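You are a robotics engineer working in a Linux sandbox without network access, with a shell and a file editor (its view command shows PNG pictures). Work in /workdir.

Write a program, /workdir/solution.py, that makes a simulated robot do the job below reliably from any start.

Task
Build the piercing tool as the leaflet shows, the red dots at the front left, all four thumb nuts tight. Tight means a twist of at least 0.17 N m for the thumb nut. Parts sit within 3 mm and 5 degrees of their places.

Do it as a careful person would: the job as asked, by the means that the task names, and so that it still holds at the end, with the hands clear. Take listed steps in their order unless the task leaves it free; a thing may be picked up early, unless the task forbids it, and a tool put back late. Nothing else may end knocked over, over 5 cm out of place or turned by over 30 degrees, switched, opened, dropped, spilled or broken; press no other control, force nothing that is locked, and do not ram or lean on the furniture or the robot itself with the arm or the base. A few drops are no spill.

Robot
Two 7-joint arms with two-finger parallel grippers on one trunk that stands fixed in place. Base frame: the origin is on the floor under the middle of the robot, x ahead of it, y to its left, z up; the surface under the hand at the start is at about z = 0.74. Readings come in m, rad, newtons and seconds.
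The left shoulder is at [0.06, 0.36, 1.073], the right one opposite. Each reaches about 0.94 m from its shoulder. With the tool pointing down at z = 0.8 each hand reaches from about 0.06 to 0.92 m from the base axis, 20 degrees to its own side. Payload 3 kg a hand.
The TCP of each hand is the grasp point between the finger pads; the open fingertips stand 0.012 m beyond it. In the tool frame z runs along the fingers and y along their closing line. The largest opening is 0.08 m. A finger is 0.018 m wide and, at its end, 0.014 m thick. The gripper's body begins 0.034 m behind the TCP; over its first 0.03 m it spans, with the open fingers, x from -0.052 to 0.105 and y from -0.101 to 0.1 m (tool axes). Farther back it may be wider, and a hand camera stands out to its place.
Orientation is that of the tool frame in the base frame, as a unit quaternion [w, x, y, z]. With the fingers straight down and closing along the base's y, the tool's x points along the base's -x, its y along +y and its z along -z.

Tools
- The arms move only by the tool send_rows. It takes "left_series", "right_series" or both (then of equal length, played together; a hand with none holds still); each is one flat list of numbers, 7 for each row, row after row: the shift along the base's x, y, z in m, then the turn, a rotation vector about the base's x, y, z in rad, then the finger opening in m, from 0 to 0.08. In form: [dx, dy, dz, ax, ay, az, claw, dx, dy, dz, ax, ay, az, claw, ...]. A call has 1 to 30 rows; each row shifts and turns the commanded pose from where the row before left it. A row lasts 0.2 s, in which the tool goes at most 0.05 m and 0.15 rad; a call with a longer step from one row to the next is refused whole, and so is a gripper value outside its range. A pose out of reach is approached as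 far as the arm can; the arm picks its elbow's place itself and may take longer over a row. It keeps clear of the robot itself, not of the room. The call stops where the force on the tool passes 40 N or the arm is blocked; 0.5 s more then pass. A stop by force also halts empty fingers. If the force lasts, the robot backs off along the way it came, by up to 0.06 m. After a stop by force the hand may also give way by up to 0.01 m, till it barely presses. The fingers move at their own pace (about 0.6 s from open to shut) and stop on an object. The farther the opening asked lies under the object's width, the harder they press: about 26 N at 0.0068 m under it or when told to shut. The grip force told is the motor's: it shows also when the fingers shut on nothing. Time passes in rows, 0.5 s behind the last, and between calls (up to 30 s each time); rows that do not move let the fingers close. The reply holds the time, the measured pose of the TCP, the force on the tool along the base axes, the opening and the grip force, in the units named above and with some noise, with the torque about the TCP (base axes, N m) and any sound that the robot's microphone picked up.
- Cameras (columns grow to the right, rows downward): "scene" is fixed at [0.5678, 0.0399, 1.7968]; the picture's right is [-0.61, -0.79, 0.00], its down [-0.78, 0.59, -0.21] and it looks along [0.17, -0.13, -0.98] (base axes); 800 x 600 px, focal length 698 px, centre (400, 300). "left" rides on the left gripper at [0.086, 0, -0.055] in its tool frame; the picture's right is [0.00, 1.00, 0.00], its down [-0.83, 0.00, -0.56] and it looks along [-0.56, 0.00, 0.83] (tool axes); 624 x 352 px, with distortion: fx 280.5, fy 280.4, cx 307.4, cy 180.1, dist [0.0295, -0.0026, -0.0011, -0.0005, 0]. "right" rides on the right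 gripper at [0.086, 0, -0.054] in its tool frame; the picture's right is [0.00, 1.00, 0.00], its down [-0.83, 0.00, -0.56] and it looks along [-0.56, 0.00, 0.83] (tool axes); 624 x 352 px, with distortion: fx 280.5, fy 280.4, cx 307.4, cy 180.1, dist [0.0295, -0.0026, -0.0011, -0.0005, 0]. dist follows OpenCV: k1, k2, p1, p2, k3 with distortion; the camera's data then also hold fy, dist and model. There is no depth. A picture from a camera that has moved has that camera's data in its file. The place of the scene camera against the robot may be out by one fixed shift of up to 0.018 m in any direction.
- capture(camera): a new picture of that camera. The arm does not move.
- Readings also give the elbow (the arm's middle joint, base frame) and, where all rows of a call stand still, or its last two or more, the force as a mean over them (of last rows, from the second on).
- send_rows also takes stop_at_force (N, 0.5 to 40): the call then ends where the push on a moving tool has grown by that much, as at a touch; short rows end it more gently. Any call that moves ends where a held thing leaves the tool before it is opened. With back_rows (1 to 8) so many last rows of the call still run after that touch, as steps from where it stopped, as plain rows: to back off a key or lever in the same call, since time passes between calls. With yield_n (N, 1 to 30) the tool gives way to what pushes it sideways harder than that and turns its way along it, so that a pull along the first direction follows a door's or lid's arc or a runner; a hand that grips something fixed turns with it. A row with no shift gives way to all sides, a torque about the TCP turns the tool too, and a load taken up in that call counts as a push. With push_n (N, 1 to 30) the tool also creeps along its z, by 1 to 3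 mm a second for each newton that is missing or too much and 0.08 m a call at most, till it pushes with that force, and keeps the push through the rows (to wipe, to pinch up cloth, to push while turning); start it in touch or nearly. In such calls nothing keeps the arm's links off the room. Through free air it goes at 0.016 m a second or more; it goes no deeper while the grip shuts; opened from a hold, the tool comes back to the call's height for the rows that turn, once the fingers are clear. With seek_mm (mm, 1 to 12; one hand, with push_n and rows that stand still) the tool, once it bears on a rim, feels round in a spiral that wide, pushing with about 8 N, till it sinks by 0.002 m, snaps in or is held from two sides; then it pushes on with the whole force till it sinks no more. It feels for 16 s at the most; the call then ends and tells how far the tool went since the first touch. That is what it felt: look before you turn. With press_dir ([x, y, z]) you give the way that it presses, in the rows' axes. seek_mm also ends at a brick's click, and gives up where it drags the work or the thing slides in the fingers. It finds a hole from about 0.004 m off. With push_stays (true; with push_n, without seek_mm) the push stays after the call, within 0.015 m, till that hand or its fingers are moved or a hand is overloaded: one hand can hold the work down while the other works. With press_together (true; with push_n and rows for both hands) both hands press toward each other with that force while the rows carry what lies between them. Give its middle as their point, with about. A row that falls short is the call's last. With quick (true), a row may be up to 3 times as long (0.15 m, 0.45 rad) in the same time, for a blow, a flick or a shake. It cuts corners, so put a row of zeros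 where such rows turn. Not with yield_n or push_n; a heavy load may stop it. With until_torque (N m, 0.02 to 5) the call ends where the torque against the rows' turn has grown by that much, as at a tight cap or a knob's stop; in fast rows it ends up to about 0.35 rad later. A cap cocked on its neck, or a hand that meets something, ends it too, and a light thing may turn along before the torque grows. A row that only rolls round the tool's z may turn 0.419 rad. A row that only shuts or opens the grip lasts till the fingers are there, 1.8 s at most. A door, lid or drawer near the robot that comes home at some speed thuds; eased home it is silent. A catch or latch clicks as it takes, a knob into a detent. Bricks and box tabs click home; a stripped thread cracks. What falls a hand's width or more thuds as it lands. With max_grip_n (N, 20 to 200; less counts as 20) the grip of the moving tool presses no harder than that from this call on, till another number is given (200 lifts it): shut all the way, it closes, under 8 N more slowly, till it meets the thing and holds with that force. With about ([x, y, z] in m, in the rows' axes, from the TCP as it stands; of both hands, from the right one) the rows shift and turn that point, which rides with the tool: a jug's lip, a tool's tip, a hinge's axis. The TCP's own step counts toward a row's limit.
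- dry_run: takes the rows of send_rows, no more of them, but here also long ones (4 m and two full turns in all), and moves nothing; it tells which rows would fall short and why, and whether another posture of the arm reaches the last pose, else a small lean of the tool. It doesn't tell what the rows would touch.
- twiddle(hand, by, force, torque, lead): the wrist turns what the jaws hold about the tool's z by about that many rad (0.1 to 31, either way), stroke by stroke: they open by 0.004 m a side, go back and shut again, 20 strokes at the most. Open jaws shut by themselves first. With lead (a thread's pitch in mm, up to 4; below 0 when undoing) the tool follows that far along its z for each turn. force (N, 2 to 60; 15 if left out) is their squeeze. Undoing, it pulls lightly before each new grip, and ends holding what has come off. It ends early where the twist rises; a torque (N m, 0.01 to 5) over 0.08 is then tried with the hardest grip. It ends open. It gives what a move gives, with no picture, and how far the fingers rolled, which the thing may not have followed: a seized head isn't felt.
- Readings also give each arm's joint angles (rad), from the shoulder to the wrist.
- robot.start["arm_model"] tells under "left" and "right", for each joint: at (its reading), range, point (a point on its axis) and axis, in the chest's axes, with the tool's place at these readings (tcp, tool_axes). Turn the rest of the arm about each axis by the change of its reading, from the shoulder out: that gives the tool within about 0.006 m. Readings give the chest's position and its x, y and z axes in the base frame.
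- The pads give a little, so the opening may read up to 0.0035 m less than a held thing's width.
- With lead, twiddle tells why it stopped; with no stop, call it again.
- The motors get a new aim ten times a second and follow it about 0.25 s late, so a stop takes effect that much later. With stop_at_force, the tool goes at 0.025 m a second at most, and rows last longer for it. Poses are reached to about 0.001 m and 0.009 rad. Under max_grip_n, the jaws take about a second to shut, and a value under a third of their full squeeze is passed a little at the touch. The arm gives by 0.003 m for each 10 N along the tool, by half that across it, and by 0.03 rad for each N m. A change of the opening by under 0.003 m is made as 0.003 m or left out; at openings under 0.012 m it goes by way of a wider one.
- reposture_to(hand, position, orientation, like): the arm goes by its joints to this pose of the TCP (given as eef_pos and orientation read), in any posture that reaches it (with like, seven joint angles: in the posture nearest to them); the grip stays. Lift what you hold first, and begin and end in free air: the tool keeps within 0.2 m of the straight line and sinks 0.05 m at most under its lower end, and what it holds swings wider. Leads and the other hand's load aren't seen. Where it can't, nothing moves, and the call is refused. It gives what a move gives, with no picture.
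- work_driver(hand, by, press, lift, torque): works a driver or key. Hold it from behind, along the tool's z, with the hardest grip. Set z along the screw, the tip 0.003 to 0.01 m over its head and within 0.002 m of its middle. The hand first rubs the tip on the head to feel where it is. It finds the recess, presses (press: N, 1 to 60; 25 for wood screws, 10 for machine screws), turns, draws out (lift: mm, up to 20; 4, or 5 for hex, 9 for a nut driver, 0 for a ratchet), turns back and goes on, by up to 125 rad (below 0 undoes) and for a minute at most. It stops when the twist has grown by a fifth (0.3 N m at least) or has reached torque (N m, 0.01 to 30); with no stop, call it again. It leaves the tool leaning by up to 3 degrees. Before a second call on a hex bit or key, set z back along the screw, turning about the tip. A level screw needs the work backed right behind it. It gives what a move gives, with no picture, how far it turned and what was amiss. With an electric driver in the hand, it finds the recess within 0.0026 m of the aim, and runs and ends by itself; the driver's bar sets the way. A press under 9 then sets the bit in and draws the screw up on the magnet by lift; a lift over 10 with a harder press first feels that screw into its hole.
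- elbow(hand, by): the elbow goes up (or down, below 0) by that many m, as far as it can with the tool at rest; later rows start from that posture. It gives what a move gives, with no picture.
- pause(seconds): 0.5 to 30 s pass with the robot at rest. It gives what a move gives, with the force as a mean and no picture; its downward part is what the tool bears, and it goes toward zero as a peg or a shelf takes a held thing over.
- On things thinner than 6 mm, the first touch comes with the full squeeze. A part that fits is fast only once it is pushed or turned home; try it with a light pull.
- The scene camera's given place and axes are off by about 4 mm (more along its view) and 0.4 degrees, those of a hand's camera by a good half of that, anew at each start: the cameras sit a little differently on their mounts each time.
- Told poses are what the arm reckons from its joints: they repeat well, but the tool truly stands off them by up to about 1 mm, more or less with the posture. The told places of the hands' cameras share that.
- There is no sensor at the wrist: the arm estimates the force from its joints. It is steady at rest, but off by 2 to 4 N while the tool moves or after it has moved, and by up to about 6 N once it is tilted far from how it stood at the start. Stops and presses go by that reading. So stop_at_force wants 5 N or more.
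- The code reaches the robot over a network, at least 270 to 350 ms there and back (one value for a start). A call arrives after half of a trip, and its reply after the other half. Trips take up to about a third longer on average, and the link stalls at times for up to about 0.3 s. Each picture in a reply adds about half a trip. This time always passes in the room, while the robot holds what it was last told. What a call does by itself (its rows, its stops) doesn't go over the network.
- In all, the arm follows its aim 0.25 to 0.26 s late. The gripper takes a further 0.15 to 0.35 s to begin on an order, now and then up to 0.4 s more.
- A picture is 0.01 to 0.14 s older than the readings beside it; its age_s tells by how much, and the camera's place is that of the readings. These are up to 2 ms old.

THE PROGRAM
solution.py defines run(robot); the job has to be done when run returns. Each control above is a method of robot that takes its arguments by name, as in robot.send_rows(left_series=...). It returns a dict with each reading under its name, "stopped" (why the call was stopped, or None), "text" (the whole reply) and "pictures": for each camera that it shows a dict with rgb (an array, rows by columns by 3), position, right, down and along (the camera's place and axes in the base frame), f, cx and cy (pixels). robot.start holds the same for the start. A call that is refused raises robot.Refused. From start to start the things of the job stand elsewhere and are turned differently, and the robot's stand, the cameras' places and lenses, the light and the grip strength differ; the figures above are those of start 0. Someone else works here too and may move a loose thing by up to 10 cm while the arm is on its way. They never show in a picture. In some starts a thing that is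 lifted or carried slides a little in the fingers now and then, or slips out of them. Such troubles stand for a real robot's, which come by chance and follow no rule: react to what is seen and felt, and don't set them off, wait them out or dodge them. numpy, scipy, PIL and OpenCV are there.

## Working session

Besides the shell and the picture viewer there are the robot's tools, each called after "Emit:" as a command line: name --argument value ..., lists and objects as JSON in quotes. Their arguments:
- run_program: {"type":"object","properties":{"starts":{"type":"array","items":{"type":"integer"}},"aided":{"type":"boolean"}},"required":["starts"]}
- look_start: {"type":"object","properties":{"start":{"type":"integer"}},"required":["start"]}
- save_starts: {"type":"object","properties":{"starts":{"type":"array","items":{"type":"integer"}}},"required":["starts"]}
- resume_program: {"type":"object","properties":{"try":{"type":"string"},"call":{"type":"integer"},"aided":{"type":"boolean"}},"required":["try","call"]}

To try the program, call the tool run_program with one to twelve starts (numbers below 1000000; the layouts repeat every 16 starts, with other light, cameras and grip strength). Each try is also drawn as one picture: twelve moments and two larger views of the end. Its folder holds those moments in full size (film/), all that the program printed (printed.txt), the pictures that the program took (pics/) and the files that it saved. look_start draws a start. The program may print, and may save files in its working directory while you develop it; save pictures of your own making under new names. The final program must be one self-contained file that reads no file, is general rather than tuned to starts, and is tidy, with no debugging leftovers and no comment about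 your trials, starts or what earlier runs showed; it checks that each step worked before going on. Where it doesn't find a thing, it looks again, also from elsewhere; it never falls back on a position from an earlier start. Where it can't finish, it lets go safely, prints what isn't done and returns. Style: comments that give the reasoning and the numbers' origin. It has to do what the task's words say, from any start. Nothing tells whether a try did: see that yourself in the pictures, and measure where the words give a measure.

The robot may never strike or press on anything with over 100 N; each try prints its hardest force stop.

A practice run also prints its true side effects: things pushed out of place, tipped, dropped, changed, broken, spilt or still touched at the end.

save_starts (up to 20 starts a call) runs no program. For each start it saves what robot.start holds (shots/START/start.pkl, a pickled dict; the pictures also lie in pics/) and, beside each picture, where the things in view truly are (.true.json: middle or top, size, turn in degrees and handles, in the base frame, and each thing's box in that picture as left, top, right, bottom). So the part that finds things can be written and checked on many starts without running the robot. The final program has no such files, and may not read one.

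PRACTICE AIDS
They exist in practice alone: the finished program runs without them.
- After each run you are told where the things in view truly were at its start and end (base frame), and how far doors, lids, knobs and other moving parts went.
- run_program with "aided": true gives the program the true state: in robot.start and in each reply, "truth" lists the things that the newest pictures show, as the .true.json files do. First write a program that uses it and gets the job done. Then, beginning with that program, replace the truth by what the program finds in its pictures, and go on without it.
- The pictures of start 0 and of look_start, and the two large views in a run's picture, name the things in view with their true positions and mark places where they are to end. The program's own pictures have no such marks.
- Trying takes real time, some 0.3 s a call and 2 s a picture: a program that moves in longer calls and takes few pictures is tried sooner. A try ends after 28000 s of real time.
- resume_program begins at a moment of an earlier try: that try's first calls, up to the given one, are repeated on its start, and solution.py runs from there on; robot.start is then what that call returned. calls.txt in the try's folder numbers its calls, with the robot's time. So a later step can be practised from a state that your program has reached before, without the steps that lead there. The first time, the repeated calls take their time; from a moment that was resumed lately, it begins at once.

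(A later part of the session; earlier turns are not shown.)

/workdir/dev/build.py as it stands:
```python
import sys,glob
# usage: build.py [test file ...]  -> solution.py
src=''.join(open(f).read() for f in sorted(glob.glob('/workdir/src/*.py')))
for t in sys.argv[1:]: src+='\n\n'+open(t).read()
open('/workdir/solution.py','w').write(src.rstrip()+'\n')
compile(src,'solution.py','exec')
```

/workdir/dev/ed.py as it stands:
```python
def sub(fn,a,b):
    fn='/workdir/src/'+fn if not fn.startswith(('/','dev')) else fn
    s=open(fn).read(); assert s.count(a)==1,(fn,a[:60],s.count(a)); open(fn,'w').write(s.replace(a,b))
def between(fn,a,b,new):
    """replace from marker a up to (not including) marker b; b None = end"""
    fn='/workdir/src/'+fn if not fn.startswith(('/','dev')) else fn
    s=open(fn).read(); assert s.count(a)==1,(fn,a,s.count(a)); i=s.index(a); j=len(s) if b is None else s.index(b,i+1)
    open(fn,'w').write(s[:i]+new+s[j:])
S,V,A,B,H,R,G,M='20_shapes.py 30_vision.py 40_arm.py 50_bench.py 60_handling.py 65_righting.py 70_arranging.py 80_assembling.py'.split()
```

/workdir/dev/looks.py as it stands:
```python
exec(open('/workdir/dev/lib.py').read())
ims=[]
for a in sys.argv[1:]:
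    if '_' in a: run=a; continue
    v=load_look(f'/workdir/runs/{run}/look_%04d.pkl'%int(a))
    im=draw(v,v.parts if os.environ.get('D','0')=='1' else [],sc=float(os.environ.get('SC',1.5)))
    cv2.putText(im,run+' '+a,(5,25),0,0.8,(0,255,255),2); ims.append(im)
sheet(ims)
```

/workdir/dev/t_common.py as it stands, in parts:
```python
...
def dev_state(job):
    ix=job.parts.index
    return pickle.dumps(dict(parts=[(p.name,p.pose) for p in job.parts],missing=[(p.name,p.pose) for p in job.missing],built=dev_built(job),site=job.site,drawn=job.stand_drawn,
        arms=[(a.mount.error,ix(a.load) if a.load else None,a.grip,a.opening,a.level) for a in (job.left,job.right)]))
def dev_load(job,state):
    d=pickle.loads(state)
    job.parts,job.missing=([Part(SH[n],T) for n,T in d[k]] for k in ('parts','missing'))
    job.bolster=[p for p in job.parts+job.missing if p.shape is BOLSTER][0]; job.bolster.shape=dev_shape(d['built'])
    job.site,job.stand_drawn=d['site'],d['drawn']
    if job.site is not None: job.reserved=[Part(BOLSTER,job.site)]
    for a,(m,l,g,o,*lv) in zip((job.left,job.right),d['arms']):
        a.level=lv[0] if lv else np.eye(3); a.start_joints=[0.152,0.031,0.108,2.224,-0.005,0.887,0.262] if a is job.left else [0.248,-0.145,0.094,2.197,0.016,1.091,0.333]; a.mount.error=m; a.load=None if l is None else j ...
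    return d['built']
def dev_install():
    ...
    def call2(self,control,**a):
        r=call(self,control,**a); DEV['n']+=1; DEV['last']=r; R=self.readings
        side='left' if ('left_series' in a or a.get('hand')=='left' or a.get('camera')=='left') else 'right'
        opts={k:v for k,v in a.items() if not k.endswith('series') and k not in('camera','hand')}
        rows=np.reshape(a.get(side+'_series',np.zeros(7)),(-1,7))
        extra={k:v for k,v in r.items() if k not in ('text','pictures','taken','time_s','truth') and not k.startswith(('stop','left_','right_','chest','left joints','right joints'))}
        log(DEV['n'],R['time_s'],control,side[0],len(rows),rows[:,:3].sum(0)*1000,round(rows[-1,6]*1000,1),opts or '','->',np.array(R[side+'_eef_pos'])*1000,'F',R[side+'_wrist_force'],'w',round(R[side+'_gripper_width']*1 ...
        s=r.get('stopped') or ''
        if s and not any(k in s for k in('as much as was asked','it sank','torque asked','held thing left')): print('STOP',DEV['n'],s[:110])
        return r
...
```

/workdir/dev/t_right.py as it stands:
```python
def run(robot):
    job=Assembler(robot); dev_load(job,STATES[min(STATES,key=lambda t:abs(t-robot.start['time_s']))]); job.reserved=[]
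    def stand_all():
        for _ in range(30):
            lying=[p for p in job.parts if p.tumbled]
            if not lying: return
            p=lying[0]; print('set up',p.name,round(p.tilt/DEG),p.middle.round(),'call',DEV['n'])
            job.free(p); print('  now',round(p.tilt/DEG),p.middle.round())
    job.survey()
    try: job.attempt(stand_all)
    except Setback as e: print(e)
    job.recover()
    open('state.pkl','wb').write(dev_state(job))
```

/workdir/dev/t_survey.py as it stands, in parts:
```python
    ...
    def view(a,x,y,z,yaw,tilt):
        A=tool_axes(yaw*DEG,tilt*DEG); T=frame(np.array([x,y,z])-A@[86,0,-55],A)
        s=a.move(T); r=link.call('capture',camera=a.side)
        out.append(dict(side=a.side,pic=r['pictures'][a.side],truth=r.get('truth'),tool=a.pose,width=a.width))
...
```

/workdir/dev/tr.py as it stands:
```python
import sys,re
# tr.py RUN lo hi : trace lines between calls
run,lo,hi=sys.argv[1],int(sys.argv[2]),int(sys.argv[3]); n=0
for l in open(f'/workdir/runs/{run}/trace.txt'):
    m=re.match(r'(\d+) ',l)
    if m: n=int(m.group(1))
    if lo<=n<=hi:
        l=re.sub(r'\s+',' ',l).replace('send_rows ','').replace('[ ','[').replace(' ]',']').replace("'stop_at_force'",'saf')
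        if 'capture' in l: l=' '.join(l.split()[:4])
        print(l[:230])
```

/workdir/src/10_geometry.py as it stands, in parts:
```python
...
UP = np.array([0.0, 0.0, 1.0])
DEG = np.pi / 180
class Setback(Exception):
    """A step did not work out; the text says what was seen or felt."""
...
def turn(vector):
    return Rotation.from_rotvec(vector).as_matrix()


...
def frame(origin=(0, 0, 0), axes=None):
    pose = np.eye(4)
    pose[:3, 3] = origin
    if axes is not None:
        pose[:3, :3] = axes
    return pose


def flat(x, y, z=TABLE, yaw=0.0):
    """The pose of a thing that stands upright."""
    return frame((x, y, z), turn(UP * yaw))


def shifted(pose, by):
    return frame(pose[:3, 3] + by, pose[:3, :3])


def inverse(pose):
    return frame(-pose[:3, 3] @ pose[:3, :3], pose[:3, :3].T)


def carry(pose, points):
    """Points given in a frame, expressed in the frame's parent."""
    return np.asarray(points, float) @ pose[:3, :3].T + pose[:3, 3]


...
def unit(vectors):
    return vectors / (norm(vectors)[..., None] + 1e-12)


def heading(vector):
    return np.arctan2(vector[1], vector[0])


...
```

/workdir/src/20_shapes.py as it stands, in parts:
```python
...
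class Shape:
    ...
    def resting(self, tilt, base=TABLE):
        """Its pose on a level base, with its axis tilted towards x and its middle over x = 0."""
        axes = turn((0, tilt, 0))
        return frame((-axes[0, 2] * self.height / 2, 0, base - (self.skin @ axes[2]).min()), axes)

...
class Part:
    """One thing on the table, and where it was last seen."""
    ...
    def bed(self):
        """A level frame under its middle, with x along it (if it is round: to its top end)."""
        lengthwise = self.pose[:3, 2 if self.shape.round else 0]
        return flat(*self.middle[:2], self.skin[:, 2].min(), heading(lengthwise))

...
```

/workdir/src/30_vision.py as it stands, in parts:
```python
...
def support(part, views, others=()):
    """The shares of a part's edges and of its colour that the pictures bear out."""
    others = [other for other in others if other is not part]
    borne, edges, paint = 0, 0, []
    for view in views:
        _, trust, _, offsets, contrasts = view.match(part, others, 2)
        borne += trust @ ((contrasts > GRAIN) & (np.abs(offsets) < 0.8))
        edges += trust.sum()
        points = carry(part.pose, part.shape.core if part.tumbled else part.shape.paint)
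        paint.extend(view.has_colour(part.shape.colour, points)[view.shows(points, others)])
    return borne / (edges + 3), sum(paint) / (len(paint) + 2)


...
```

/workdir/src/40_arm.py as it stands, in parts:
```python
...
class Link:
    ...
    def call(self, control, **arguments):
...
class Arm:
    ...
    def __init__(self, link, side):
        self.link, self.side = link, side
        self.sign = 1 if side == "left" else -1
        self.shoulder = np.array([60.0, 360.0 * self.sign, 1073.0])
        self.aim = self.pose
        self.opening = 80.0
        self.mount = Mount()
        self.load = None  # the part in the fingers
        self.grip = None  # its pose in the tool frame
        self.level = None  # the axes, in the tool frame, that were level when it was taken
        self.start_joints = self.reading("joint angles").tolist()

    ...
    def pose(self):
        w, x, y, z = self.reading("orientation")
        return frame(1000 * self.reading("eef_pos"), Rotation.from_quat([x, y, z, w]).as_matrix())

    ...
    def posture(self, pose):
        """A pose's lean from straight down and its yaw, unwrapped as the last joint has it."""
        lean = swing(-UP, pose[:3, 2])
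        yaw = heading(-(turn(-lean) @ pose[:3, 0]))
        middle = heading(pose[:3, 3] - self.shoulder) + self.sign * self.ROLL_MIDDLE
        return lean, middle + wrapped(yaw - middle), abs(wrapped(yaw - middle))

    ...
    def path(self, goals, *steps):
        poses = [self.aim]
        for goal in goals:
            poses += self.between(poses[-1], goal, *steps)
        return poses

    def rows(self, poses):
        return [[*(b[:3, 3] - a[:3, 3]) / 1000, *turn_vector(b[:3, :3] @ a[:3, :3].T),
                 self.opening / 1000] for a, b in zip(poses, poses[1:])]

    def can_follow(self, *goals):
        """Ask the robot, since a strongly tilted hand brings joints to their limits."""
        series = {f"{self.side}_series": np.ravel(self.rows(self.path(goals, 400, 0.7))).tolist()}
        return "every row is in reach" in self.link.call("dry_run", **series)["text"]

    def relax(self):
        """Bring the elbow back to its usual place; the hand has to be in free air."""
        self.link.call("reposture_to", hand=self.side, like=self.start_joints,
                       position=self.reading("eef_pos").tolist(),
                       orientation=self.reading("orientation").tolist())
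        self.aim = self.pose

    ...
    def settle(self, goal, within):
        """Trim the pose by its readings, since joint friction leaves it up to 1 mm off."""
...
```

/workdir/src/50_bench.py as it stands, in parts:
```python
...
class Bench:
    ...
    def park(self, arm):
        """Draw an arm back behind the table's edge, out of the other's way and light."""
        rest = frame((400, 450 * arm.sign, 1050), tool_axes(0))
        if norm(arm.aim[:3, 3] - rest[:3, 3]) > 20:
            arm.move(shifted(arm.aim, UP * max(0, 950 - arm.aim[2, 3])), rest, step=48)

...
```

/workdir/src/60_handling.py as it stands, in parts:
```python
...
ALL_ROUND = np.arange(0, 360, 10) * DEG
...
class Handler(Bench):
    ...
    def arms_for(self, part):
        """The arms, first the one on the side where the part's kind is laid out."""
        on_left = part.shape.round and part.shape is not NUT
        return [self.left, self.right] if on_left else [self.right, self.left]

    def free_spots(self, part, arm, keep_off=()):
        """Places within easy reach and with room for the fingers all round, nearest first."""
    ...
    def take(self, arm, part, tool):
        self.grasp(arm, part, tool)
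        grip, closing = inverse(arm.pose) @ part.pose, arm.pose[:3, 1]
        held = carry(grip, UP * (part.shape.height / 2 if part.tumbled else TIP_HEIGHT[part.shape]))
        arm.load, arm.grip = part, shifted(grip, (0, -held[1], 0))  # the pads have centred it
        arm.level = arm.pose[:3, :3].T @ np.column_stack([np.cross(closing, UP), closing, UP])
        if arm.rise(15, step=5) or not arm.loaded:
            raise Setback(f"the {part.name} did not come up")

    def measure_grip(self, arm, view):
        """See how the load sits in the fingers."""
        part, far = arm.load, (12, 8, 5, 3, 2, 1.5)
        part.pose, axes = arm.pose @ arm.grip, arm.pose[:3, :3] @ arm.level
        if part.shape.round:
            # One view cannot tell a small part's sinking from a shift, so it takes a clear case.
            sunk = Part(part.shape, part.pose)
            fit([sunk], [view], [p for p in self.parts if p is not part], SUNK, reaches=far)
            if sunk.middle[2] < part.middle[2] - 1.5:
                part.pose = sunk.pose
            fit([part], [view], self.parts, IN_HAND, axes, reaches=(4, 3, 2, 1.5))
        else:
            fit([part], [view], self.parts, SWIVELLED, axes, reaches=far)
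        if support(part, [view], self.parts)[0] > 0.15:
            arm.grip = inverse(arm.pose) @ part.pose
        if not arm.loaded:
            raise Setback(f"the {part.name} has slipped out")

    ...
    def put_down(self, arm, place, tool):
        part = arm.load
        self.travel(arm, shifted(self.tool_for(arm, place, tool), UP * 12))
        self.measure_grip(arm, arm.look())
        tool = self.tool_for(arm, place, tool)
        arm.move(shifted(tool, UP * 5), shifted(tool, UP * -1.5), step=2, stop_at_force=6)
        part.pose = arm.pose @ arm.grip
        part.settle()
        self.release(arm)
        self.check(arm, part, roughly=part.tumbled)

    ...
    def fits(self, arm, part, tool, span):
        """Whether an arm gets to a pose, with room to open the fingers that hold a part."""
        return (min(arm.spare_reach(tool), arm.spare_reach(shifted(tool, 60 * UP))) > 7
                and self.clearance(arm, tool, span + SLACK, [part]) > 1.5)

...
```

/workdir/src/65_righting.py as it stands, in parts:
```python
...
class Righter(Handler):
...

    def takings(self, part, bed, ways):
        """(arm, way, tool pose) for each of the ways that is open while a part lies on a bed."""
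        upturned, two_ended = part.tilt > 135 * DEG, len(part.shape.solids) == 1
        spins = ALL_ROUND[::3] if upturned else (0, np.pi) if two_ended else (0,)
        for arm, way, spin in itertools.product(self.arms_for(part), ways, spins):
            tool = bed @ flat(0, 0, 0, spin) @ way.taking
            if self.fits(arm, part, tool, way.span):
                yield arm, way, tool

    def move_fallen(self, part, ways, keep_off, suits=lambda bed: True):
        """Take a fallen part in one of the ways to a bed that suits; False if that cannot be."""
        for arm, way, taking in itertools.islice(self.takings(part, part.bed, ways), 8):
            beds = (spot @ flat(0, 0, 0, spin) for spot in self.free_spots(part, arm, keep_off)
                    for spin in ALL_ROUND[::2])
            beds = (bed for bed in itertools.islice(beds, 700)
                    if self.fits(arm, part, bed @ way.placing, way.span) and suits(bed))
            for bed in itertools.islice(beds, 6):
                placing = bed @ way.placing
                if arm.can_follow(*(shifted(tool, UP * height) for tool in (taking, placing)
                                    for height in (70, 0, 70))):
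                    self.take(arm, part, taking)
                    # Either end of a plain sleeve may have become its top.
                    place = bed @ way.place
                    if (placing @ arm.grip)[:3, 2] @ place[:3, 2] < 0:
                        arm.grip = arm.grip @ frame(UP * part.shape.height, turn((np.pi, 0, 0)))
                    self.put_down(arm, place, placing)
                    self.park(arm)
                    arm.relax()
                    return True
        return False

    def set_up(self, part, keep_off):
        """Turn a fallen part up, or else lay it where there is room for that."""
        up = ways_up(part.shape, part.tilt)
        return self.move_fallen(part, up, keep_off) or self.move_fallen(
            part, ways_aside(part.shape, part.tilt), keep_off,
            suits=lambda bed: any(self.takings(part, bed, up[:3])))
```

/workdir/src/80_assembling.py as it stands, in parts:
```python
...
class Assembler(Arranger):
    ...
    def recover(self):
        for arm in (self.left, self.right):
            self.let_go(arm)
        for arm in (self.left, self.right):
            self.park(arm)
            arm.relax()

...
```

Emit:
resume_program --try "034_start55" --call 227 --aided true

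```text
start 55: the program crashed; ended at 530 s after 35 calls; force stops 0; side effects: none; picture: runs/036_start55/film.png
truly, at the start (base frame, m): bolster middle [0.797, -0.103, 0.796], turned -61.0 degrees; die plate middle [0.868, -0.315, 0.747], turned -84.0 degrees; small die button middle [0.672, 0.067, 0.751], turned -92.0 degrees; small punch middle [0.868, 0.134, 0.773], turned -96.0 degrees; medium die button middle [0.744, 0.095, 0.751], turned -89.0 degrees; medium punch middle [0.863, 0.085, 0.773], turned -96.0 degrees; large die button middle [0.771, 0.136, 0.751], turned -56.0 degrees; large punch middle [0.873, 0.184, 0.773], turned -96.0 degrees; spacer middle [0.735, 0.048, 0.746], turned -110.0 degrees; spacer middle [0.665, 0.158, 0.746], turned -89.0 degrees; stripper plate middle [0.763, -0.317, 0.745], turned -110.0 degrees; die spring middle [0.653, 0.107, 0.77], turned -93.0 degrees; die spring middle [0.8, 0.252, 0.77], turned -95.0 degrees; punch holder middle [0.821, -0.483, 0.761], turned -18.0 degrees; backing plate middle [0.639, -0.307, 0.75], turned -87.0 degrees; thumb nut middle [0.622, -0.025, 0.747], turned -62.0 degrees
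truly, at the end (base frame, m): bolster middle [0.797, -0.103, 0.796], turned -61.0 degrees; die plate middle [0.868, -0.315, 0.747], turned -84.0 degrees; small die button middle [0.672, 0.067, 0.751], turned -92.0 degrees; small punch middle [0.637, 0.206, 0.745], turned -31.0 degrees; medium die button middle [0.748, 0.138, 0.748], turned -10.0 degrees; large die button middle [0.652, 0.13, 0.75], turned -58.0 degrees; large punch middle [0.667, 0.319, 0.747], turned 13.0 degrees; spacer middle [0.719, 0.177, 0.746], turned 111.0 degrees; spacer middle [0.581, 0.117, 0.746], turned -91.0 degrees; stripper plate middle [0.763, -0.317, 0.745], turned -110.0 degrees; die spring middle [0.77, 0.345, 0.755], turned 112.0 degrees; die spring middle [0.8, 0.252, 0.77], turned -95.0 degrees; punch holder middle [0.821, -0.483, 0.761], turned -18.0 degrees; backing plate middle [0.639, -0.307, 0.75], turned -87.0 degrees; thumb nut middle [0.661, 0.011, 0.747], turned 63.0 degrees; thumb nut middle [0.69, -0.554, 0.747], turned -164.0 degrees
set up die spring 90 [770. 347. 755.] call 31
Traceback (most recent call last):
  File "solution.py", line 1818, in run
    try: job.attempt(stand_all)
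         ~~~~~~~~~~~^^^^^^^^^^^
  File "solution.py", line 1704, in attempt
    return step(*arguments)
  File "solution.py", line 1816, in stand_all
    job.free(p); print('  now',round(p.tilt/DEG),p.middle.round())
    ~~~~~~~~^^^
  File "solution.py", line 1787, in w
    r=fn(self,*a,**k)
  File "solution.py", line 1357, in free
    elif not (self.set_aside(part, keep_off) or any(
              ~~~~~~~~~~~~~~^^^^^^^^^^^^^^^^
  File "solution.py", line 1342, in set_aside
    return self.set_up(part, keep_off)
           ~~~~~~~~~~~^^^^^^^^^^^^^^^^
  File "solution.py", line 1787, in w
    r=fn(self,*a,**k)
  File "solution.py", line 1281, in set_up
    return self.move_fallen(part, up, keep_off) or self.move_fallen(
           ~~~~~~~~~~~~~~~~^^^^^^^^^^^^^^^^^^^^
  File "solution.py", line 1787, in w
    r=fn(self,*a,**k)
  File "solution.py", line 1267, in move_fallen
    self.take(arm, part, taking)
    ~~~~~~~~~^^^^^^^^^^^^^^^^^^^
  File "solution.py", line 1787, in w
    r=fn(self,*a,**k)
  File "solution.py", line 1108, in take
    self.grasp(arm, part, tool)
    ~~~~~~~~~~^^^^^^^^^^^^^^^^^
  File "solution.py", line 1094, in grasp
    self.check(arm, part, roughly=part.tumbled)
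    ~~~~~~~~~~^^^^^^^^^^^^^^^^^^^^^^^^^^^^^^^^^
  File "solution.py", line 947, in check
    if not self.relocate(part, [arm.look()], roughly):
           ~~~~~~~~~~~~~^^^^^^^^^^^^^^^^^^^^^^^^^^^^^
  File "solution.py", line 914, in relocate
    fit([trial], views, others, reaches=(16, 12) * roughly + (8, 5, 3, 2, 1.5))
                                        ~~~~~~~~~^~~~~~~~~
TypeError: can't multiply sequence by non-int of type 'numpy.bool'
```

```bash
cd /workdir && python3 - <<'E'
exec(open('/workdir/dev/ed.py').read())
sub(B,"reaches=(16, 12) * roughly + (8, 5, 3, 2, 1.5))","reaches=(16, 12, 8, 5, 3, 2, 1.5)[0 if roughly else 2:])")
E
python3 dev/build.py dev/t_common.py dev/t_state4.py dev/t_right.py
```

```text
(no output)
```

Emit:
resume_program --try "034_start55" --call 227 --aided true

```text
start 55: the program crashed; ended at 736 s after 133 calls; force stops 0; side effects: press nut is still touched; picture: runs/037_start55/film.png
truly, at the start (base frame, m): bolster middle [0.797, -0.103, 0.796], turned -61.0 degrees; die plate middle [0.868, -0.315, 0.747], turned -84.0 degrees; small die button middle [0.672, 0.067, 0.751], turned -92.0 degrees; small punch middle [0.868, 0.134, 0.773], turned -96.0 degrees; medium die button middle [0.744, 0.095, 0.751], turned -89.0 degrees; medium punch middle [0.863, 0.085, 0.773], turned -96.0 degrees; large die button middle [0.771, 0.136, 0.751], turned -56.0 degrees; large punch middle [0.873, 0.184, 0.773], turned -96.0 degrees; spacer middle [0.735, 0.048, 0.746], turned -110.0 degrees; spacer middle [0.665, 0.158, 0.746], turned -89.0 degrees; stripper plate middle [0.763, -0.317, 0.745], turned -110.0 degrees; die spring middle [0.653, 0.107, 0.77], turned -93.0 degrees; die spring middle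 [0.8, 0.252, 0.77], turned -95.0 degrees; punch holder middle [0.821, -0.483, 0.761], turned -18.0 degrees; backing plate middle [0.639, -0.307, 0.75], turned -87.0 degrees; thumb nut middle [0.622, -0.025, 0.747], turned -62.0 degrees
truly, at the end (base frame, m): bolster middle [0.797, -0.103, 0.796], turned -61.0 degrees; die plate middle [0.868, -0.315, 0.747], turned -84.0 degrees; small die button middle [0.672, 0.067, 0.751], turned -92.0 degrees; small punch middle [0.637, 0.206, 0.745], turned -31.0 degrees; medium die button middle [0.748, 0.138, 0.748], turned -10.0 degrees; medium punch middle [0.601, 0.231, 0.746], turned -93.0 degrees; large die button middle [0.652, 0.13, 0.75], turned -58.0 degrees; large punch middle [0.667, 0.319, 0.747], turned 13.0 degrees; spacer middle [0.719, 0.177, 0.746], turned 111.0 degrees; spacer middle [0.581, 0.117, 0.746], turned -91.0 degrees; stripper plate middle [0.763, -0.317, 0.745], turned -110.0 degrees; die spring middle [0.77, 0.339, 0.77], turned -123.0 degrees; die spring middle [0.8, 0.252, 0.77], turned -95.0 degrees; punch holder middle [0.821, -0.483, 0.761], turned -18.0 degrees; backing plate middle [0.639, -0.307, 0.75], turned -87.0 degrees; thumb nut middle [0.661, 0.011, 0.747], turned 63.0 degrees
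set up die spring 90 [770. 347. 755.] call 29
setback: the die spring does not show where it should be
set up thumb nut 180 [ 690. -553.  747.] call 82
  now 90 [ 711. -570.  752.]
set up thumb nut 90 [ 711. -570.  752.] call 101
setback: the right arm did not get to its goal (right hand out of reach, approached as far as the arm can)
setback: there is no room to put the thumb nut down
setback: there is no room to put the thumb nut down
setback: there is no room to put the thumb nut down
setback: there is no room to put the thumb nut down
setback: there is no room to put the thumb nut down
setback: there is no room to put the thumb nut down
eight attempts have failed
Traceback (most recent call last):
  File "solution.py", line 1820, in run
    job.recover()
    ~~~~~~~~~~~^^
  File "solution.py", line 1691, in recover
    self.let_go(arm)
    ~~~~~~~~~~~^^^^^
  File "solution.py", line 1787, in w
    r=fn(self,*a,**k)
  File "solution.py", line 1177, in let_go
    raise Setback(f"there is no room to put the {part.name} down")
<run_path>.Setback: there is no room to put the thumb nut down
```

```bash
cd /workdir && python3 dev/tr.py 037_start55 29 50 | cut -c1-200; echo ...; python3 dev/tr.py 037_start55 82 122 | cut -c1-200; ls runs/037_start55 | head -60 | tr '\n' ' '
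```

```text
29 493.6 capture l
# free ['die spring'] real 81 
# set_up ['die spring', ''] real 81 
# move_fallen ['die spring', '', ''] real 82 
30 493.6 dry_run l 8 [-50.27 190.95 -94.29] 80.0 -> [821. 154.4 957.1] F [-2.4, 0.3, -2.1] w 80.0 0.1 {'every row is in reach': ''} 
# take ['left', 'die spring', ''] real 94 
31 526.4 l 6 [-71.77 183.14 -133.79] 80.0 -> [748.5 336.4 823.8] F [-2.8, 0.4, -2.4] w 80.0 0.1 
32 527.7 l 2 [0.82 1.9 -12.92] 80.0 -> [749.4 339.9 810.1] F [-1.9, 0.0, -4.1] w 80.0 0.1 
33 527.7 capture l
# support die spring [0.59 0.85] [797.55 356.35 754.73] 
# support die spring [0.6 0.85] [797.56 356.33 754.73] 
# support die spring [0.6 0.85] [797.56 356.33 754.73] 
# support die spring [0.61 0.85] [797.56 356.32 754.73] 
# support die spring [0.59 0.88] [797.55 356.37 754.73] 
# support die spring [0.27 0.71] [799.48 349.41 754.73] 
# support die spring [0.53 0.79] [800.02 357.46 754.73] 
34 529.7 l 1 [0. 0. 0.] 39.6 -> [749.4 339.4 809.9] F [-1.9, -1.1, -4.3] w 40.0 0.2 
35 533.3 l 14 [-0.65 -1.12 -50.] 39.6 {saf: 10} -> [749.5 338.5 759.7] F [-3.0, 0.2, -1.9] w 40.0 0.0 
36 534.3 l 1 [-0.82 -1.32 1.18] 39.6 -> [748.4 336.7 760.8] F [-3.0, -0.1, -1.9] w 40.0 0.1 
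37 535.7 l 1 [0. 0. 0.] 0.0 -> [748.4 336.6 760.5] F [-2.6, -0.3, -1.6] w 29.1 33.2 
38 537.1 l 3 [0. 0. 15.] 0.0 -> [747.9 337. 775.7] F [-2.8, 1.0, -2.7] w 29.1 33.3 
# put_down ['left', '', ''] real 101 
39 538.5 l 2 [0. 0. 49.08] 0.0 -> [747.5 336.9 825.3] F [-1.8, -0.2, -1.6] w 29.1 33.0 
40 543.0 l 14 [21.92 8.56 0.] 0.0 -> [770.8 344.8 825.4] F [-1.2, 0.3, -3.4] w 29.1 33.2 
41 544.2 l 2 [0. 0. -20.] 0.0 -> [770.9 345. 804.7] F [-0.9, 0.0, -3.1] w 29.1 32.6 
42 544.2 capture l
# measure_grip ['left', ''] real 108 
# support die spring [0.55 0.05] [770.72 339.11 751.6] 
# grip change [0.11 0. 0.09] [-0.01 0.13 0.01] 
43 547.1 l 8 [0.02 0.11 -13.37] 0.0 {saf: 6} -> [770.5 345.4 794.] F [-0.8, 0.3, 0.8] w 29.1 32.7 
44 548.9 l 1 [0. 0. 0.] 39.1 -> [770.5 345.4 794.] F [0.2, -0.1, -2.1] w 39.0 0.0 
45 550.5 l 4 [0. 0. 25.] 39.1 -> [770.7 345.4 816.9] F [-1.2, -0.8, -2.6] w 39.0 0.0 
46 550.5 capture l
# support die spring [0.34 0.] [770.75 341.15 740.] 
# SETBACK the die spring does not show where it should be 
# let_go ['left'] real 113 
47 552.6 l 1 [0. 0. 0.] 49.0 -> [770.7 345.3 816.6] F [-1.1, -0.8, -2.6] w 49.3 0.1 
48 555.6 l 11 [0. 0. 83.1] 49.0 -> [770.5 344.8 900.6] F [-0.5, 0.3, -2.5] w 49.3 0.0 
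# let_go ['right'] real 115 
49 556.6 r 1 [0. 0. 0.] 80.0 -> [401.9 -449.2 1049.9] F [-1.1, 0.5, 0.0] w 80.0 0.1 
50 557.6 r 1 [0. 0. 0.] 80.0 -> [401.9 -449.2 1049.9] F [-0.9, 0.5, -0.1] w 80.0 0.0 
...
82 617.4 capture l
# free ['thumb nut'] real 169 
# set_up ['thumb nut', ''] real 169 
# move_fallen ['thumb nut', '', ''] real 169 
83 617.4 dry_run r 13 [316.93 -125.95 -220.79] 80.0 -> [399.3 -448.1 1049.7] F [0.6, 1.7, -1.5] w 80.0 0.0 {'every row is in reach': ''} 
# take ['right', 'thumb nut', ''] real 176 
84 642.4 l 24 [-402.38 268.3 118.21] 80.0 -> [399.3 451. 1048.7] F [-0.6, -0.3, -4.1] w 80.0 0.1 
85 645.9 r 13 [290.47 -107.19 -227.] 80.0 -> [688.8 -554.5 821.7] F [-2.4, 2.4, -1.5] w 80.0 0.1 
86 647.1 r 2 [1.67 -2.69 -14.22] 80.0 -> [690.3 -557.3 808.] F [-3.0, 1.9, -0.2] w 80.0 0.1 
87 647.1 capture r
# support thumb nut [0.67 0.94] [689.85 -553.45 755.] 
# support thumb nut [0.61 0.94] [689.81 -553.43 755.] 
# support thumb nut [0.61 0.94] [689.84 -553.49 755.] 
# support thumb nut [0.62 0.94] [689.84 -553.51 755.] 
# support thumb nut [0.6 0.94] [689.85 -553.49 755.] 
# support thumb nut [0.64 0.94] [689.85 -553.49 755.] 
# support thumb nut [0.64 0.94] [689.83 -553.44 755.] 
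88 649.3 r 1 [0. 0. 0.] 35.0 -> [690.5 -557.3 808.2] F [-2.8, 1.6, -0.3] w 34.6 0.0 
89 652.9 r 14 [0.24 -0.16 -50.] 35.0 {saf: 10} -> [690.8 -557.6 757.4] F [-2.5, 2.9, -0.6] w 34.6 0.1 
90 654.3 r 1 [0. 0. 0.] 0.0 -> [690.9 -557.6 757.6] F [-2.3, 2.6, -0.6] w 23.7 33.2 
91 655.7 r 3 [0. 0. 15.] 0.0 -> [690.5 -557.1 772.7] F [-2.5, 1.9, -4.2] w 23.7 33.5 
# put_down ['right', '', ''] real 185 
92 657.0 r 2 [0. 0. 29.02] 0.0 -> [691.3 -557.4 801.4] F [-2.0, 2.4, -2.0] w 23.7 32.7 
93 663.9 r 30 [26.29 -18.63 0.] 0.0 -> [717.9 -575.8 801.8] F [-1.3, 1.0, -1.1] w 23.7 32.8 
94 665.3 r 3 [0. 0. -30.] 0.0 -> [717.9 -575.5 771.8] F [-2.1, 0.9, -0.3] w 23.7 32.8 
95 665.3 capture r
# measure_grip ['right', ''] real 194 
# support thumb nut [0.4 0.94] [716.56 -574.39 766.69] 
# grip change [0.27 -0.02 0.35] [-0. -0.23 -0.] 
96 668.2 r 8 [-0.08 0.05 -13.05] 0.0 {saf: 6} -> [718.3 -575.9 759.3] F [-0.8, 0.8, 1.2] w 23.7 32.9 
97 669.6 r 1 [0. 0. 0.] 33.7 -> [717.9 -575. 758.5] F [-0.7, 0.5, -0.8] w 33.9 0.2 
98 671.2 r 4 [0. 0. 25.] 33.7 -> [717.6 -575.5 783.2] F [-1.3, 1.4, -3.7] w 33.9 0.0 
99 671.2 capture r
# support thumb nut [0.47 0.94] [717.03 -574.51 752.42] 
# support thumb nut [0.47 0.94] [717.13 -574.49 752.42] 
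# support thumb nut [0.46 0.94] [717.2 -574.5 752.42] 
# support thumb nut [0.43 0.94] [717.09 -575.13 752.42] 
# support thumb nut [0.47 0.94] [717.11 -574.52 752.42] 
# support thumb nut [0.46 0.94] [717.44 -575.5 752.42] 
# support thumb nut [0.31 0.91] [719.87 -570.56 752.42] 
100 677.4 r 24 [-316.91 125.93 266.55] 33.7 -> [402.3 -449.5 1049.5] F [0.3, 0.2, -0.6] w 33.9 0.0 
101 679.9 reposture_to r 1 [0. 0. 0.] 0.0 {'like': [0.248, -0.145, 0.094, 2.197, 0.016, 1.091, 0.333], 'position': [0.4023, -0.4495, 1.0495], 'orientation': [0.0, 0.004, 1.0, 0.0]} -> [402.2 -449.5 10
# free ['thumb nut'] real 202 
# set_up ['thumb nut', ''] real 202 
# move_fallen ['thumb nut', '', ''] real 202 
102 679.9 dry_run r 12 [302.76 -119.24 -219.67] 33.7 -> [402.2 -449.5 1049.5] F [-0.8, -0.2, 0.1] w 33.9 0.0 {'every row is in reach': ''} 
# take ['right', 'thumb nut', ''] real 203 
103 683.0 r 9 [302.81 -115.33 -226.5] 80.0 -> [704.4 -565.3 823.1] F [-3.2, 0.6, 0.5] w 80.0 0.0 
104 684.2 r 2 [0. 0. -12.38] 80.0 -> [704.5 -564.5 810.6] F [-2.4, 0.3, 0.4] w 80.0 0.0 
105 684.2 capture r
# support thumb nut [0.71 0.91] [719.64 -576.09 752.42] 
# support thumb nut [0.74 0.91] [719.63 -576.1 752.42] 
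# support thumb nut [0.73 0.91] [719.64 -576.08 752.42] 
# support thumb nut [0.75 0.91] [719.62 -576.1 752.42] 
# support thumb nut [0.73 0.91] [719.65 -576.06 752.42] 
# support thumb nut [0.75 0.91] [719.63 -576.1 752.42] 
# support thumb nut [0.71 0.91] [719.66 -576.05 752.42] 
106 686.4 r 1 [0. 0. 0.] 35.0 -> [704.5 -564.6 810.8] F [-2.6, 0.1, 0.1] w 35.2 0.0 
107 690.0 r 14 [2.72 -1.33 -50.] 35.0 {saf: 10} -> [707.8 -565.7 759.8] F [-1.0, 0.3, 0.7] w 35.2 0.1 
108 691.6 r 1 [0. 0. 0.] 0.0 -> [707.7 -566.1 760.1] F [-1.4, 0.1, 0.2] w 24.0 33.1 
109 693.1 r 3 [0. 0. 15.] 0.0 -> [707.7 -565.6 775.3] F [-1.5, -0.1, -2.6] w 24.0 33.6 
# put_down ['right', '', ''] real 211 
110 694.3 r 1 [0. 0. 16.1] 0.0 -> [707.4 -566.2 791.4] F [-0.2, 1.1, -1.1] w 24.0 33.0 
111 700.9 r 28 [-2.27 -2.7 0.] 0.0 -> [704.6 -568.9 791.4] F [-2.1, 0.3, -0.9] w 24.0 32.8 
112 701.9 r 2 [0. 0. -20.] 0.0 -> [704.9 -569.7 786.6] F [-2.5, 0.0, -0.1] w 24.0 32.7 {'right hand out of reach, approached as far as the arm can': 'row 1 (row 1: joint 6 at its end (1 is at the shou
# SETBACK the right arm did not get to its goal (right hand out of reach, approached as far as the arm can) 
# let_go ['left'] real 220 
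113 702.9 l 1 [0. 0. 0.] 80.0 -> [399.9 450.8 1048.7] F [-1.6, 0.2, -2.2] w 80.0 0.0 
114 703.9 l 1 [0. 0. 0.] 80.0 -> [399.9 450.8 1048.6] F [-1.6, 0.3, -2.1] w 80.0 0.1 
# let_go ['right'] real 222 
115 710.5 r 29 [0. 0. 113.3] 0.0 {saf: 20} -> [705.3 -569.1 900.1] F [-2.6, 1.0, -2.0] w 24.0 32.8 
# SETBACK there is no room to put the thumb nut down 
# let_go ['left'] real 228 
116 712.1 l 1 [0. 0. 0.] 80.0 -> [399.9 450.8 1048.6] F [-1.5, 0.3, -2.2] w 80.0 0.1 
117 713.1 l 1 [0. 0. 0.] 80.0 -> [399.9 450.8 1048.7] F [-1.6, 0.4, -2.1] w 80.0 0.1 
# let_go ['right'] real 231 
118 714.7 r 4 [0. 0. 15.] 0.0 {saf: 20} -> [705.6 -569.1 915.4] F [-2.8, 0.5, -2.6] w 24.0 32.9 
# SETBACK there is no room to put the thumb nut down 
# let_go ['left'] real 233 
119 716.3 l 1 [0. 0. 0.] 80.0 -> [399.9 450.8 1048.7] F [-1.7, 0.4, -2.2] w 80.0 0.1 
120 717.3 l 1 [0. 0. 0.] 80.0 -> [399.9 450.8 1048.7] F [-1.8, 0.4, -2.2] w 80.0 0.1 
# let_go ['right'] real 235 
121 718.9 r 4 [0. 0. 15.] 0.0 {saf: 20} -> [705.6 -569.2 930.] F [-2.1, 1.0, -2.8] w 24.0 33.1 
# SETBACK there is no room to put the thumb nut down 
# let_go ['left'] real 237 
122 720.5 l 1 [0. 0. 0.] 80.0 -> [399.9 450.8 1048.7] F [-1.9, 0.5, -2.3] w 80.0 0.1 
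calls.txt film film.png look_0002.pkl look_0004.pkl look_0006.pkl look_0009.pkl look_0011.pkl look_0013.pkl look_0016.pkl look_0019.pkl look_0022.pkl look_0024.pkl look_0026.pkl look_0029.pkl look_0033.pkl look_0042.pkl look_0046.pkl look_0056.pkl look_0058.pkl look_0061.pkl look_0064.pkl look_0067.pkl look_0069.pkl look_0072.pkl look_0075.pkl look_0077.pkl look_0079.pkl look_0082.pkl look_0087.pkl look_0095.pkl look_0099.pkl look_0105.pkl pics printed.txt solution.py trace.txt 
```

```bash
cd /workdir && D=1 SC=1.45 python3 dev/looks.py 037_start55 33 42 46 95 99 105; grep '^112 ' runs/037_start55/trace.txt | cut -c150-700;  grep '^101 ' runs/037_start55/trace.txt | cut -c250-700
```

```text
 as the arm can': 'row 1 (row 1: joint 6 at its end (1 is at the shoulder); short by 0.006 m and 0.0 rad)'}
```

View /workdir/v/a.png

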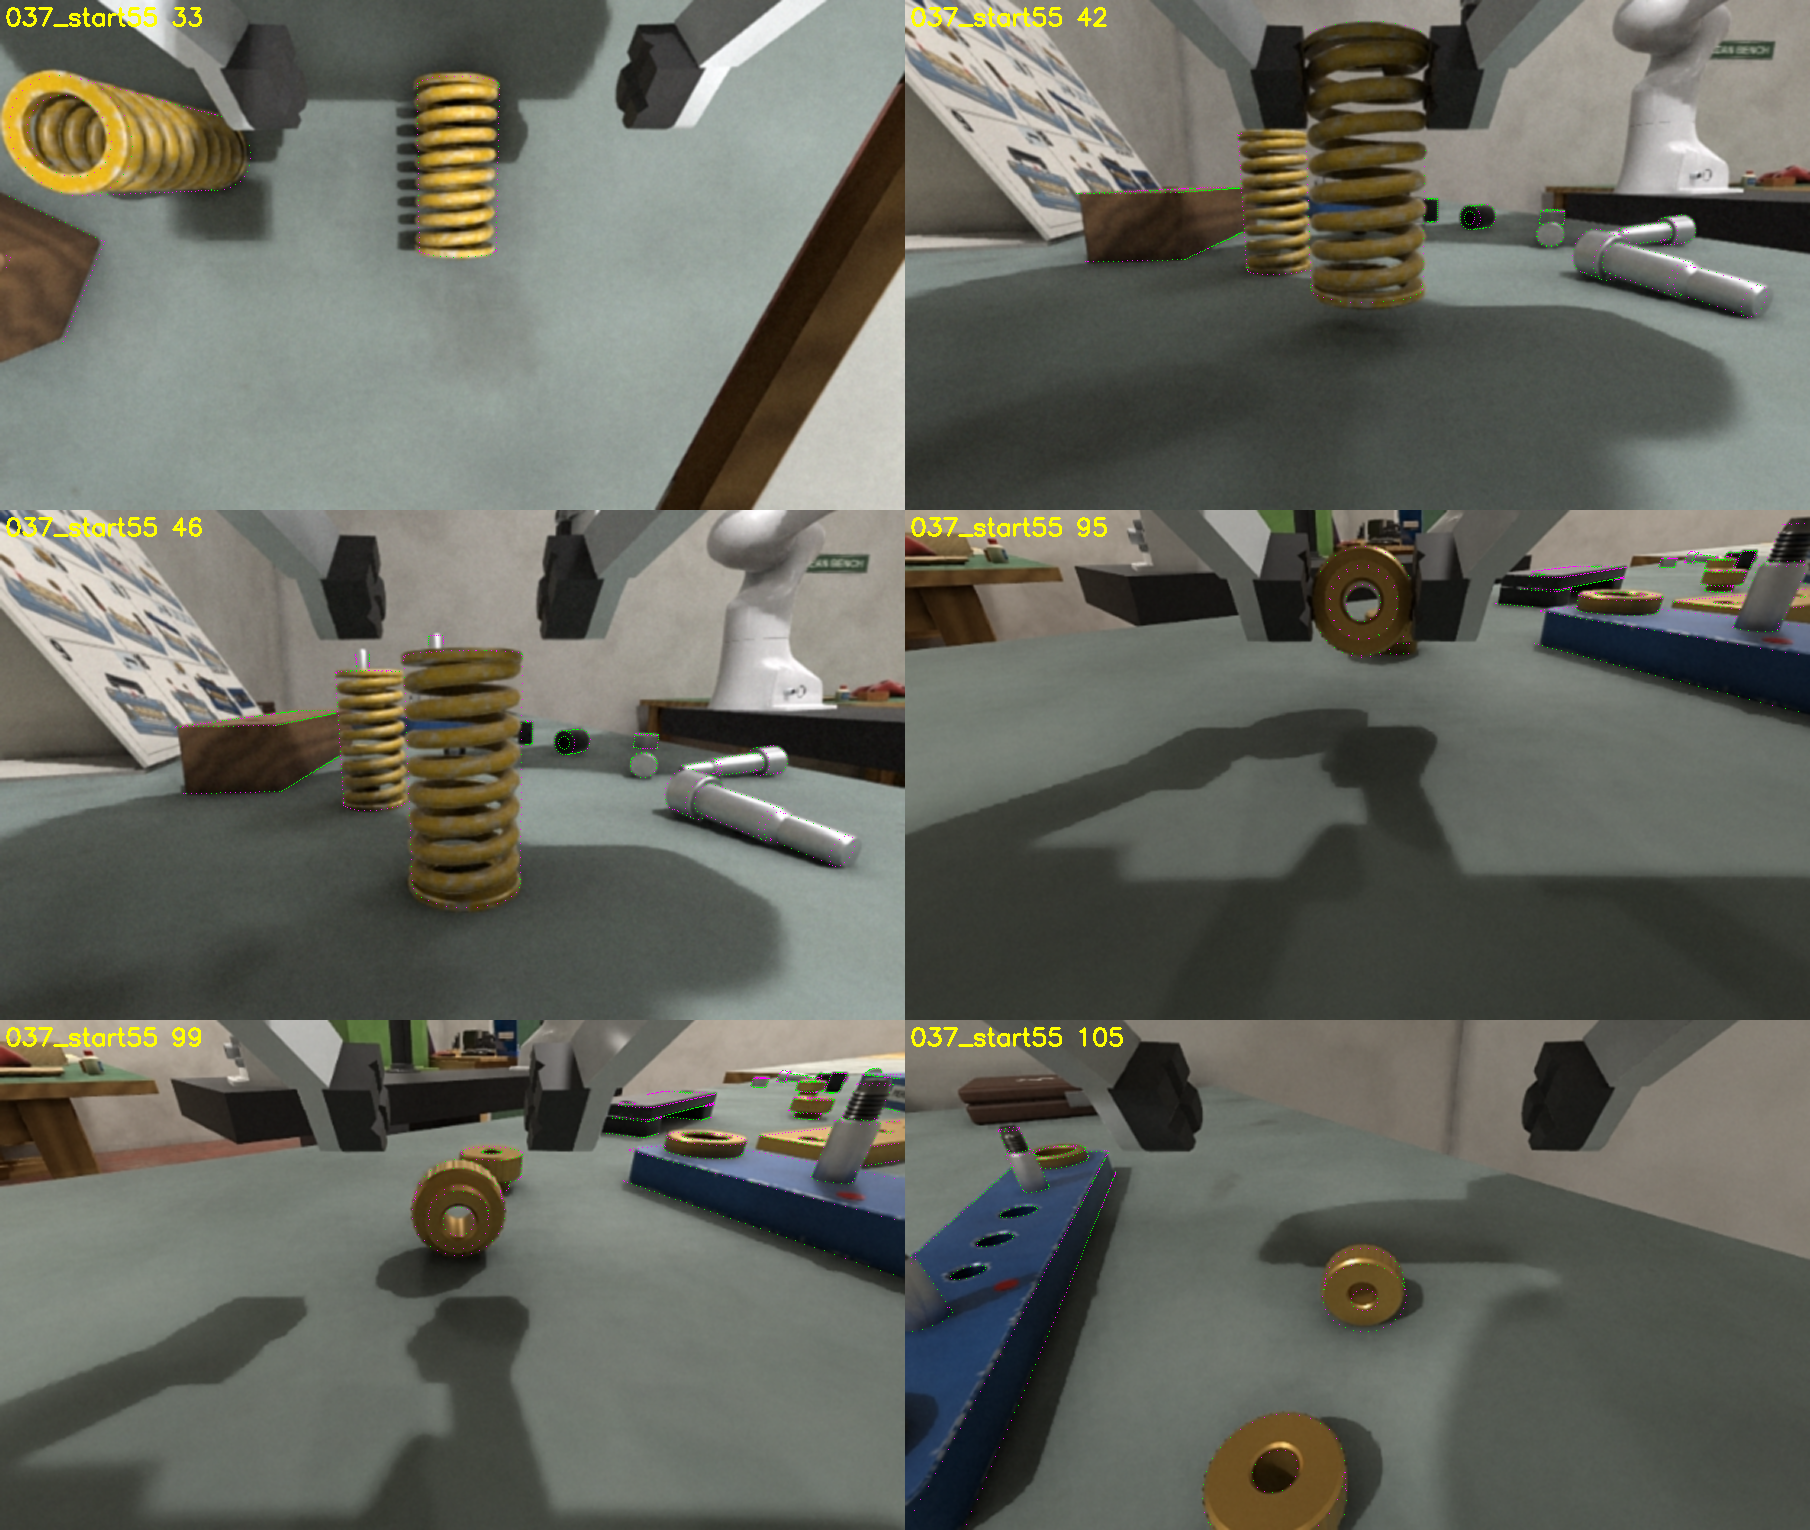

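```bash
cd /workdir && python3 - <<'E'
exec(open('/workdir/dev/ed.py').read())
sub(V,'''        points = carry(part.pose, part.shape.core if part.tumbled else part.shape.paint)
''','''        # The top face has the truest colour, where the camera looks well onto it.
        towards = unit(carry(inverse(part.pose), view.pose[:3, 3]) - UP * part.shape.top)
        points = carry(part.pose, part.shape.paint if towards[2] > 0.4 else part.shape.core)
''')
sub(A,'''        self.level = None  # the axes, in the tool frame, that were level when it was taken
''','''        self.origin = None  # and its pose before it was taken
''')
between(A,'''    def can_follow(''','''    def relax(''','''    def can_work_at(self, *poses):
        """Ask the robot, since a strongly leaning hand brings joints to their limits. For a
        margin, the poses asked for lean by an eighth more."""
        poses = [frame(pose[:3, 3], turn(self.posture(pose)[0] / 8) @ pose[:3, :3]) for pose in poses]
        goals = [shifted(pose, UP * height) for pose in poses for height in (50, -5, 50)]
        series = {f"{self.side}_series": np.ravel(self.rows(self.path(goals, 400, 0.7))).tolist()}
        return "every row is in reach" in self.link.call("dry_run", **series)["text"]

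''')
sub(H,'''        grip, closing = inverse(arm.pose) @ part.pose, arm.pose[:3, 1]
''','''        grip = inverse(arm.pose) @ part.pose
''')
sub(H,'''        arm.load, arm.grip = part, shifted(grip, (0, -held[1], 0))  # the pads have centred it
        arm.level = arm.pose[:3, :3].T @ np.column_stack([np.cross(closing, UP), closing, UP])
''','''        arm.load, arm.origin = part, part.pose
        arm.grip = shifted(grip, (0, -held[1], 0))  # the pads have centred it
''')
sub(H,'''        part.pose, axes = arm.pose @ arm.grip, arm.pose[:3, :3] @ arm.level
''','''        part.pose, closing = arm.pose @ arm.grip, arm.pose[:3, 1]
        was_up = part.pose[:3, :3] @ arm.origin[2, :3]
        axes = np.column_stack([np.cross(closing, was_up), closing, was_up])
''')
between(H,'''            part.settle()
            back =''','''            raise Setback(f"there is no room''','''            # It goes down the same way up as it was taken, which is known to clear the table.
            rest = inverse(Part(part.shape, arm.origin).bed) @ arm.origin
            for spot in self.free_spots(part, arm):
                for spin in ALL_ROUND[::3] if part.shape.round else [0]:
                    place = spot @ flat(0, 0, 0, spin) @ rest
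                    if self.fits(arm, part, tool := place @ inverse(arm.grip), arm.width):
                        return self.put_down(arm, place, tool)
''')
between(R,'''    def takings(''','''    def set_up(''','''    def takings(self, part, bed, ways):
        """(arm, way, bed) for each of the ways that is open while a part lies on a bed.

        The bed may be turned round, since either end of a plain sleeve will do for its top.
        """
        upturned, two_ended = part.tilt > 135 * DEG, len(part.shape.solids) == 1
        spins = ALL_ROUND[::3] if upturned else (0, np.pi) if two_ended else (0,)
        for arm, way, spin in itertools.product(self.arms_for(part), ways, spins):
            if self.fits(arm, part, bed @ flat(0, 0, 0, spin) @ way.taking, way.span):
                yield arm, way, bed @ flat(0, 0, 0, spin)

    def new_beds(self, part, arm, keep_off):
        """Free beds, first those across the arm: the wrist bends most freely to the side."""
        for spot in itertools.islice(self.free_spots(part, arm, keep_off), 40):
            bearing = heading(spot[:3, 3] - arm.shoulder)
            for angle in (105, -105, 80, -80, 130, -130, 55, -55, 155, -155):
                yield flat(*spot[:3, 3], bearing + angle * DEG)

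    def move_fallen(self, part, ways, keep_off, suits=lambda bed: True):
        """Take a fallen part in one of the ways to a bed that suits; False if that cannot be."""
        for arm, way, old in self.takings(part, part.bed, ways):
            if not arm.can_work_at(old @ way.taking):
                continue
            beds = (bed for bed in self.new_beds(part, arm, keep_off)
                    if self.fits(arm, part, bed @ way.placing, way.span) and suits(bed))
            for new in itertools.islice(beds, 6):
                if arm.can_work_at(old @ way.taking, new @ way.placing):
                    part.pose = old @ part.shape.resting(part.tilt, 0)
                    self.take(arm, part, old @ way.taking)
                    self.put_down(arm, new @ way.place, new @ way.placing)
                    self.park(arm)
                    arm.relax()
                    return True
        return False

''')
sub('dev/t_common.py',"a.grip,a.opening,a.level) for","a.grip,a.opening,a.origin) for")
sub('dev/t_common.py',"a.level=lv[0] if lv else np.eye(3);","a.origin=lv[0] if lv and np.shape(lv[0])==(4,4) else np.eye(4);")
sub('dev/t_common.py',"(r.get('stopped') or '')[:110],extra or '')","'J',np.round(R[side+'_joint angles'],1),(r.get('stopped') or '')[:110],extra or '')")
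sub('dev/tr.py',"        if 'capture' in l:","        if len(sys.argv)<5: l=re.sub(r' J \\[[^]]*\\]','',l)\n        if 'capture' in l:")
s=open('dev/t_right.py').read().replace("    job.recover()\n","    try: job.recover()\n    except Setback as e: print(e)\n")
open('dev/t_right.py','w').write(s)
E
python3 dev/build.py dev/t_common.py dev/t_state4.py dev/t_right.py
```

```text
(no output)
```

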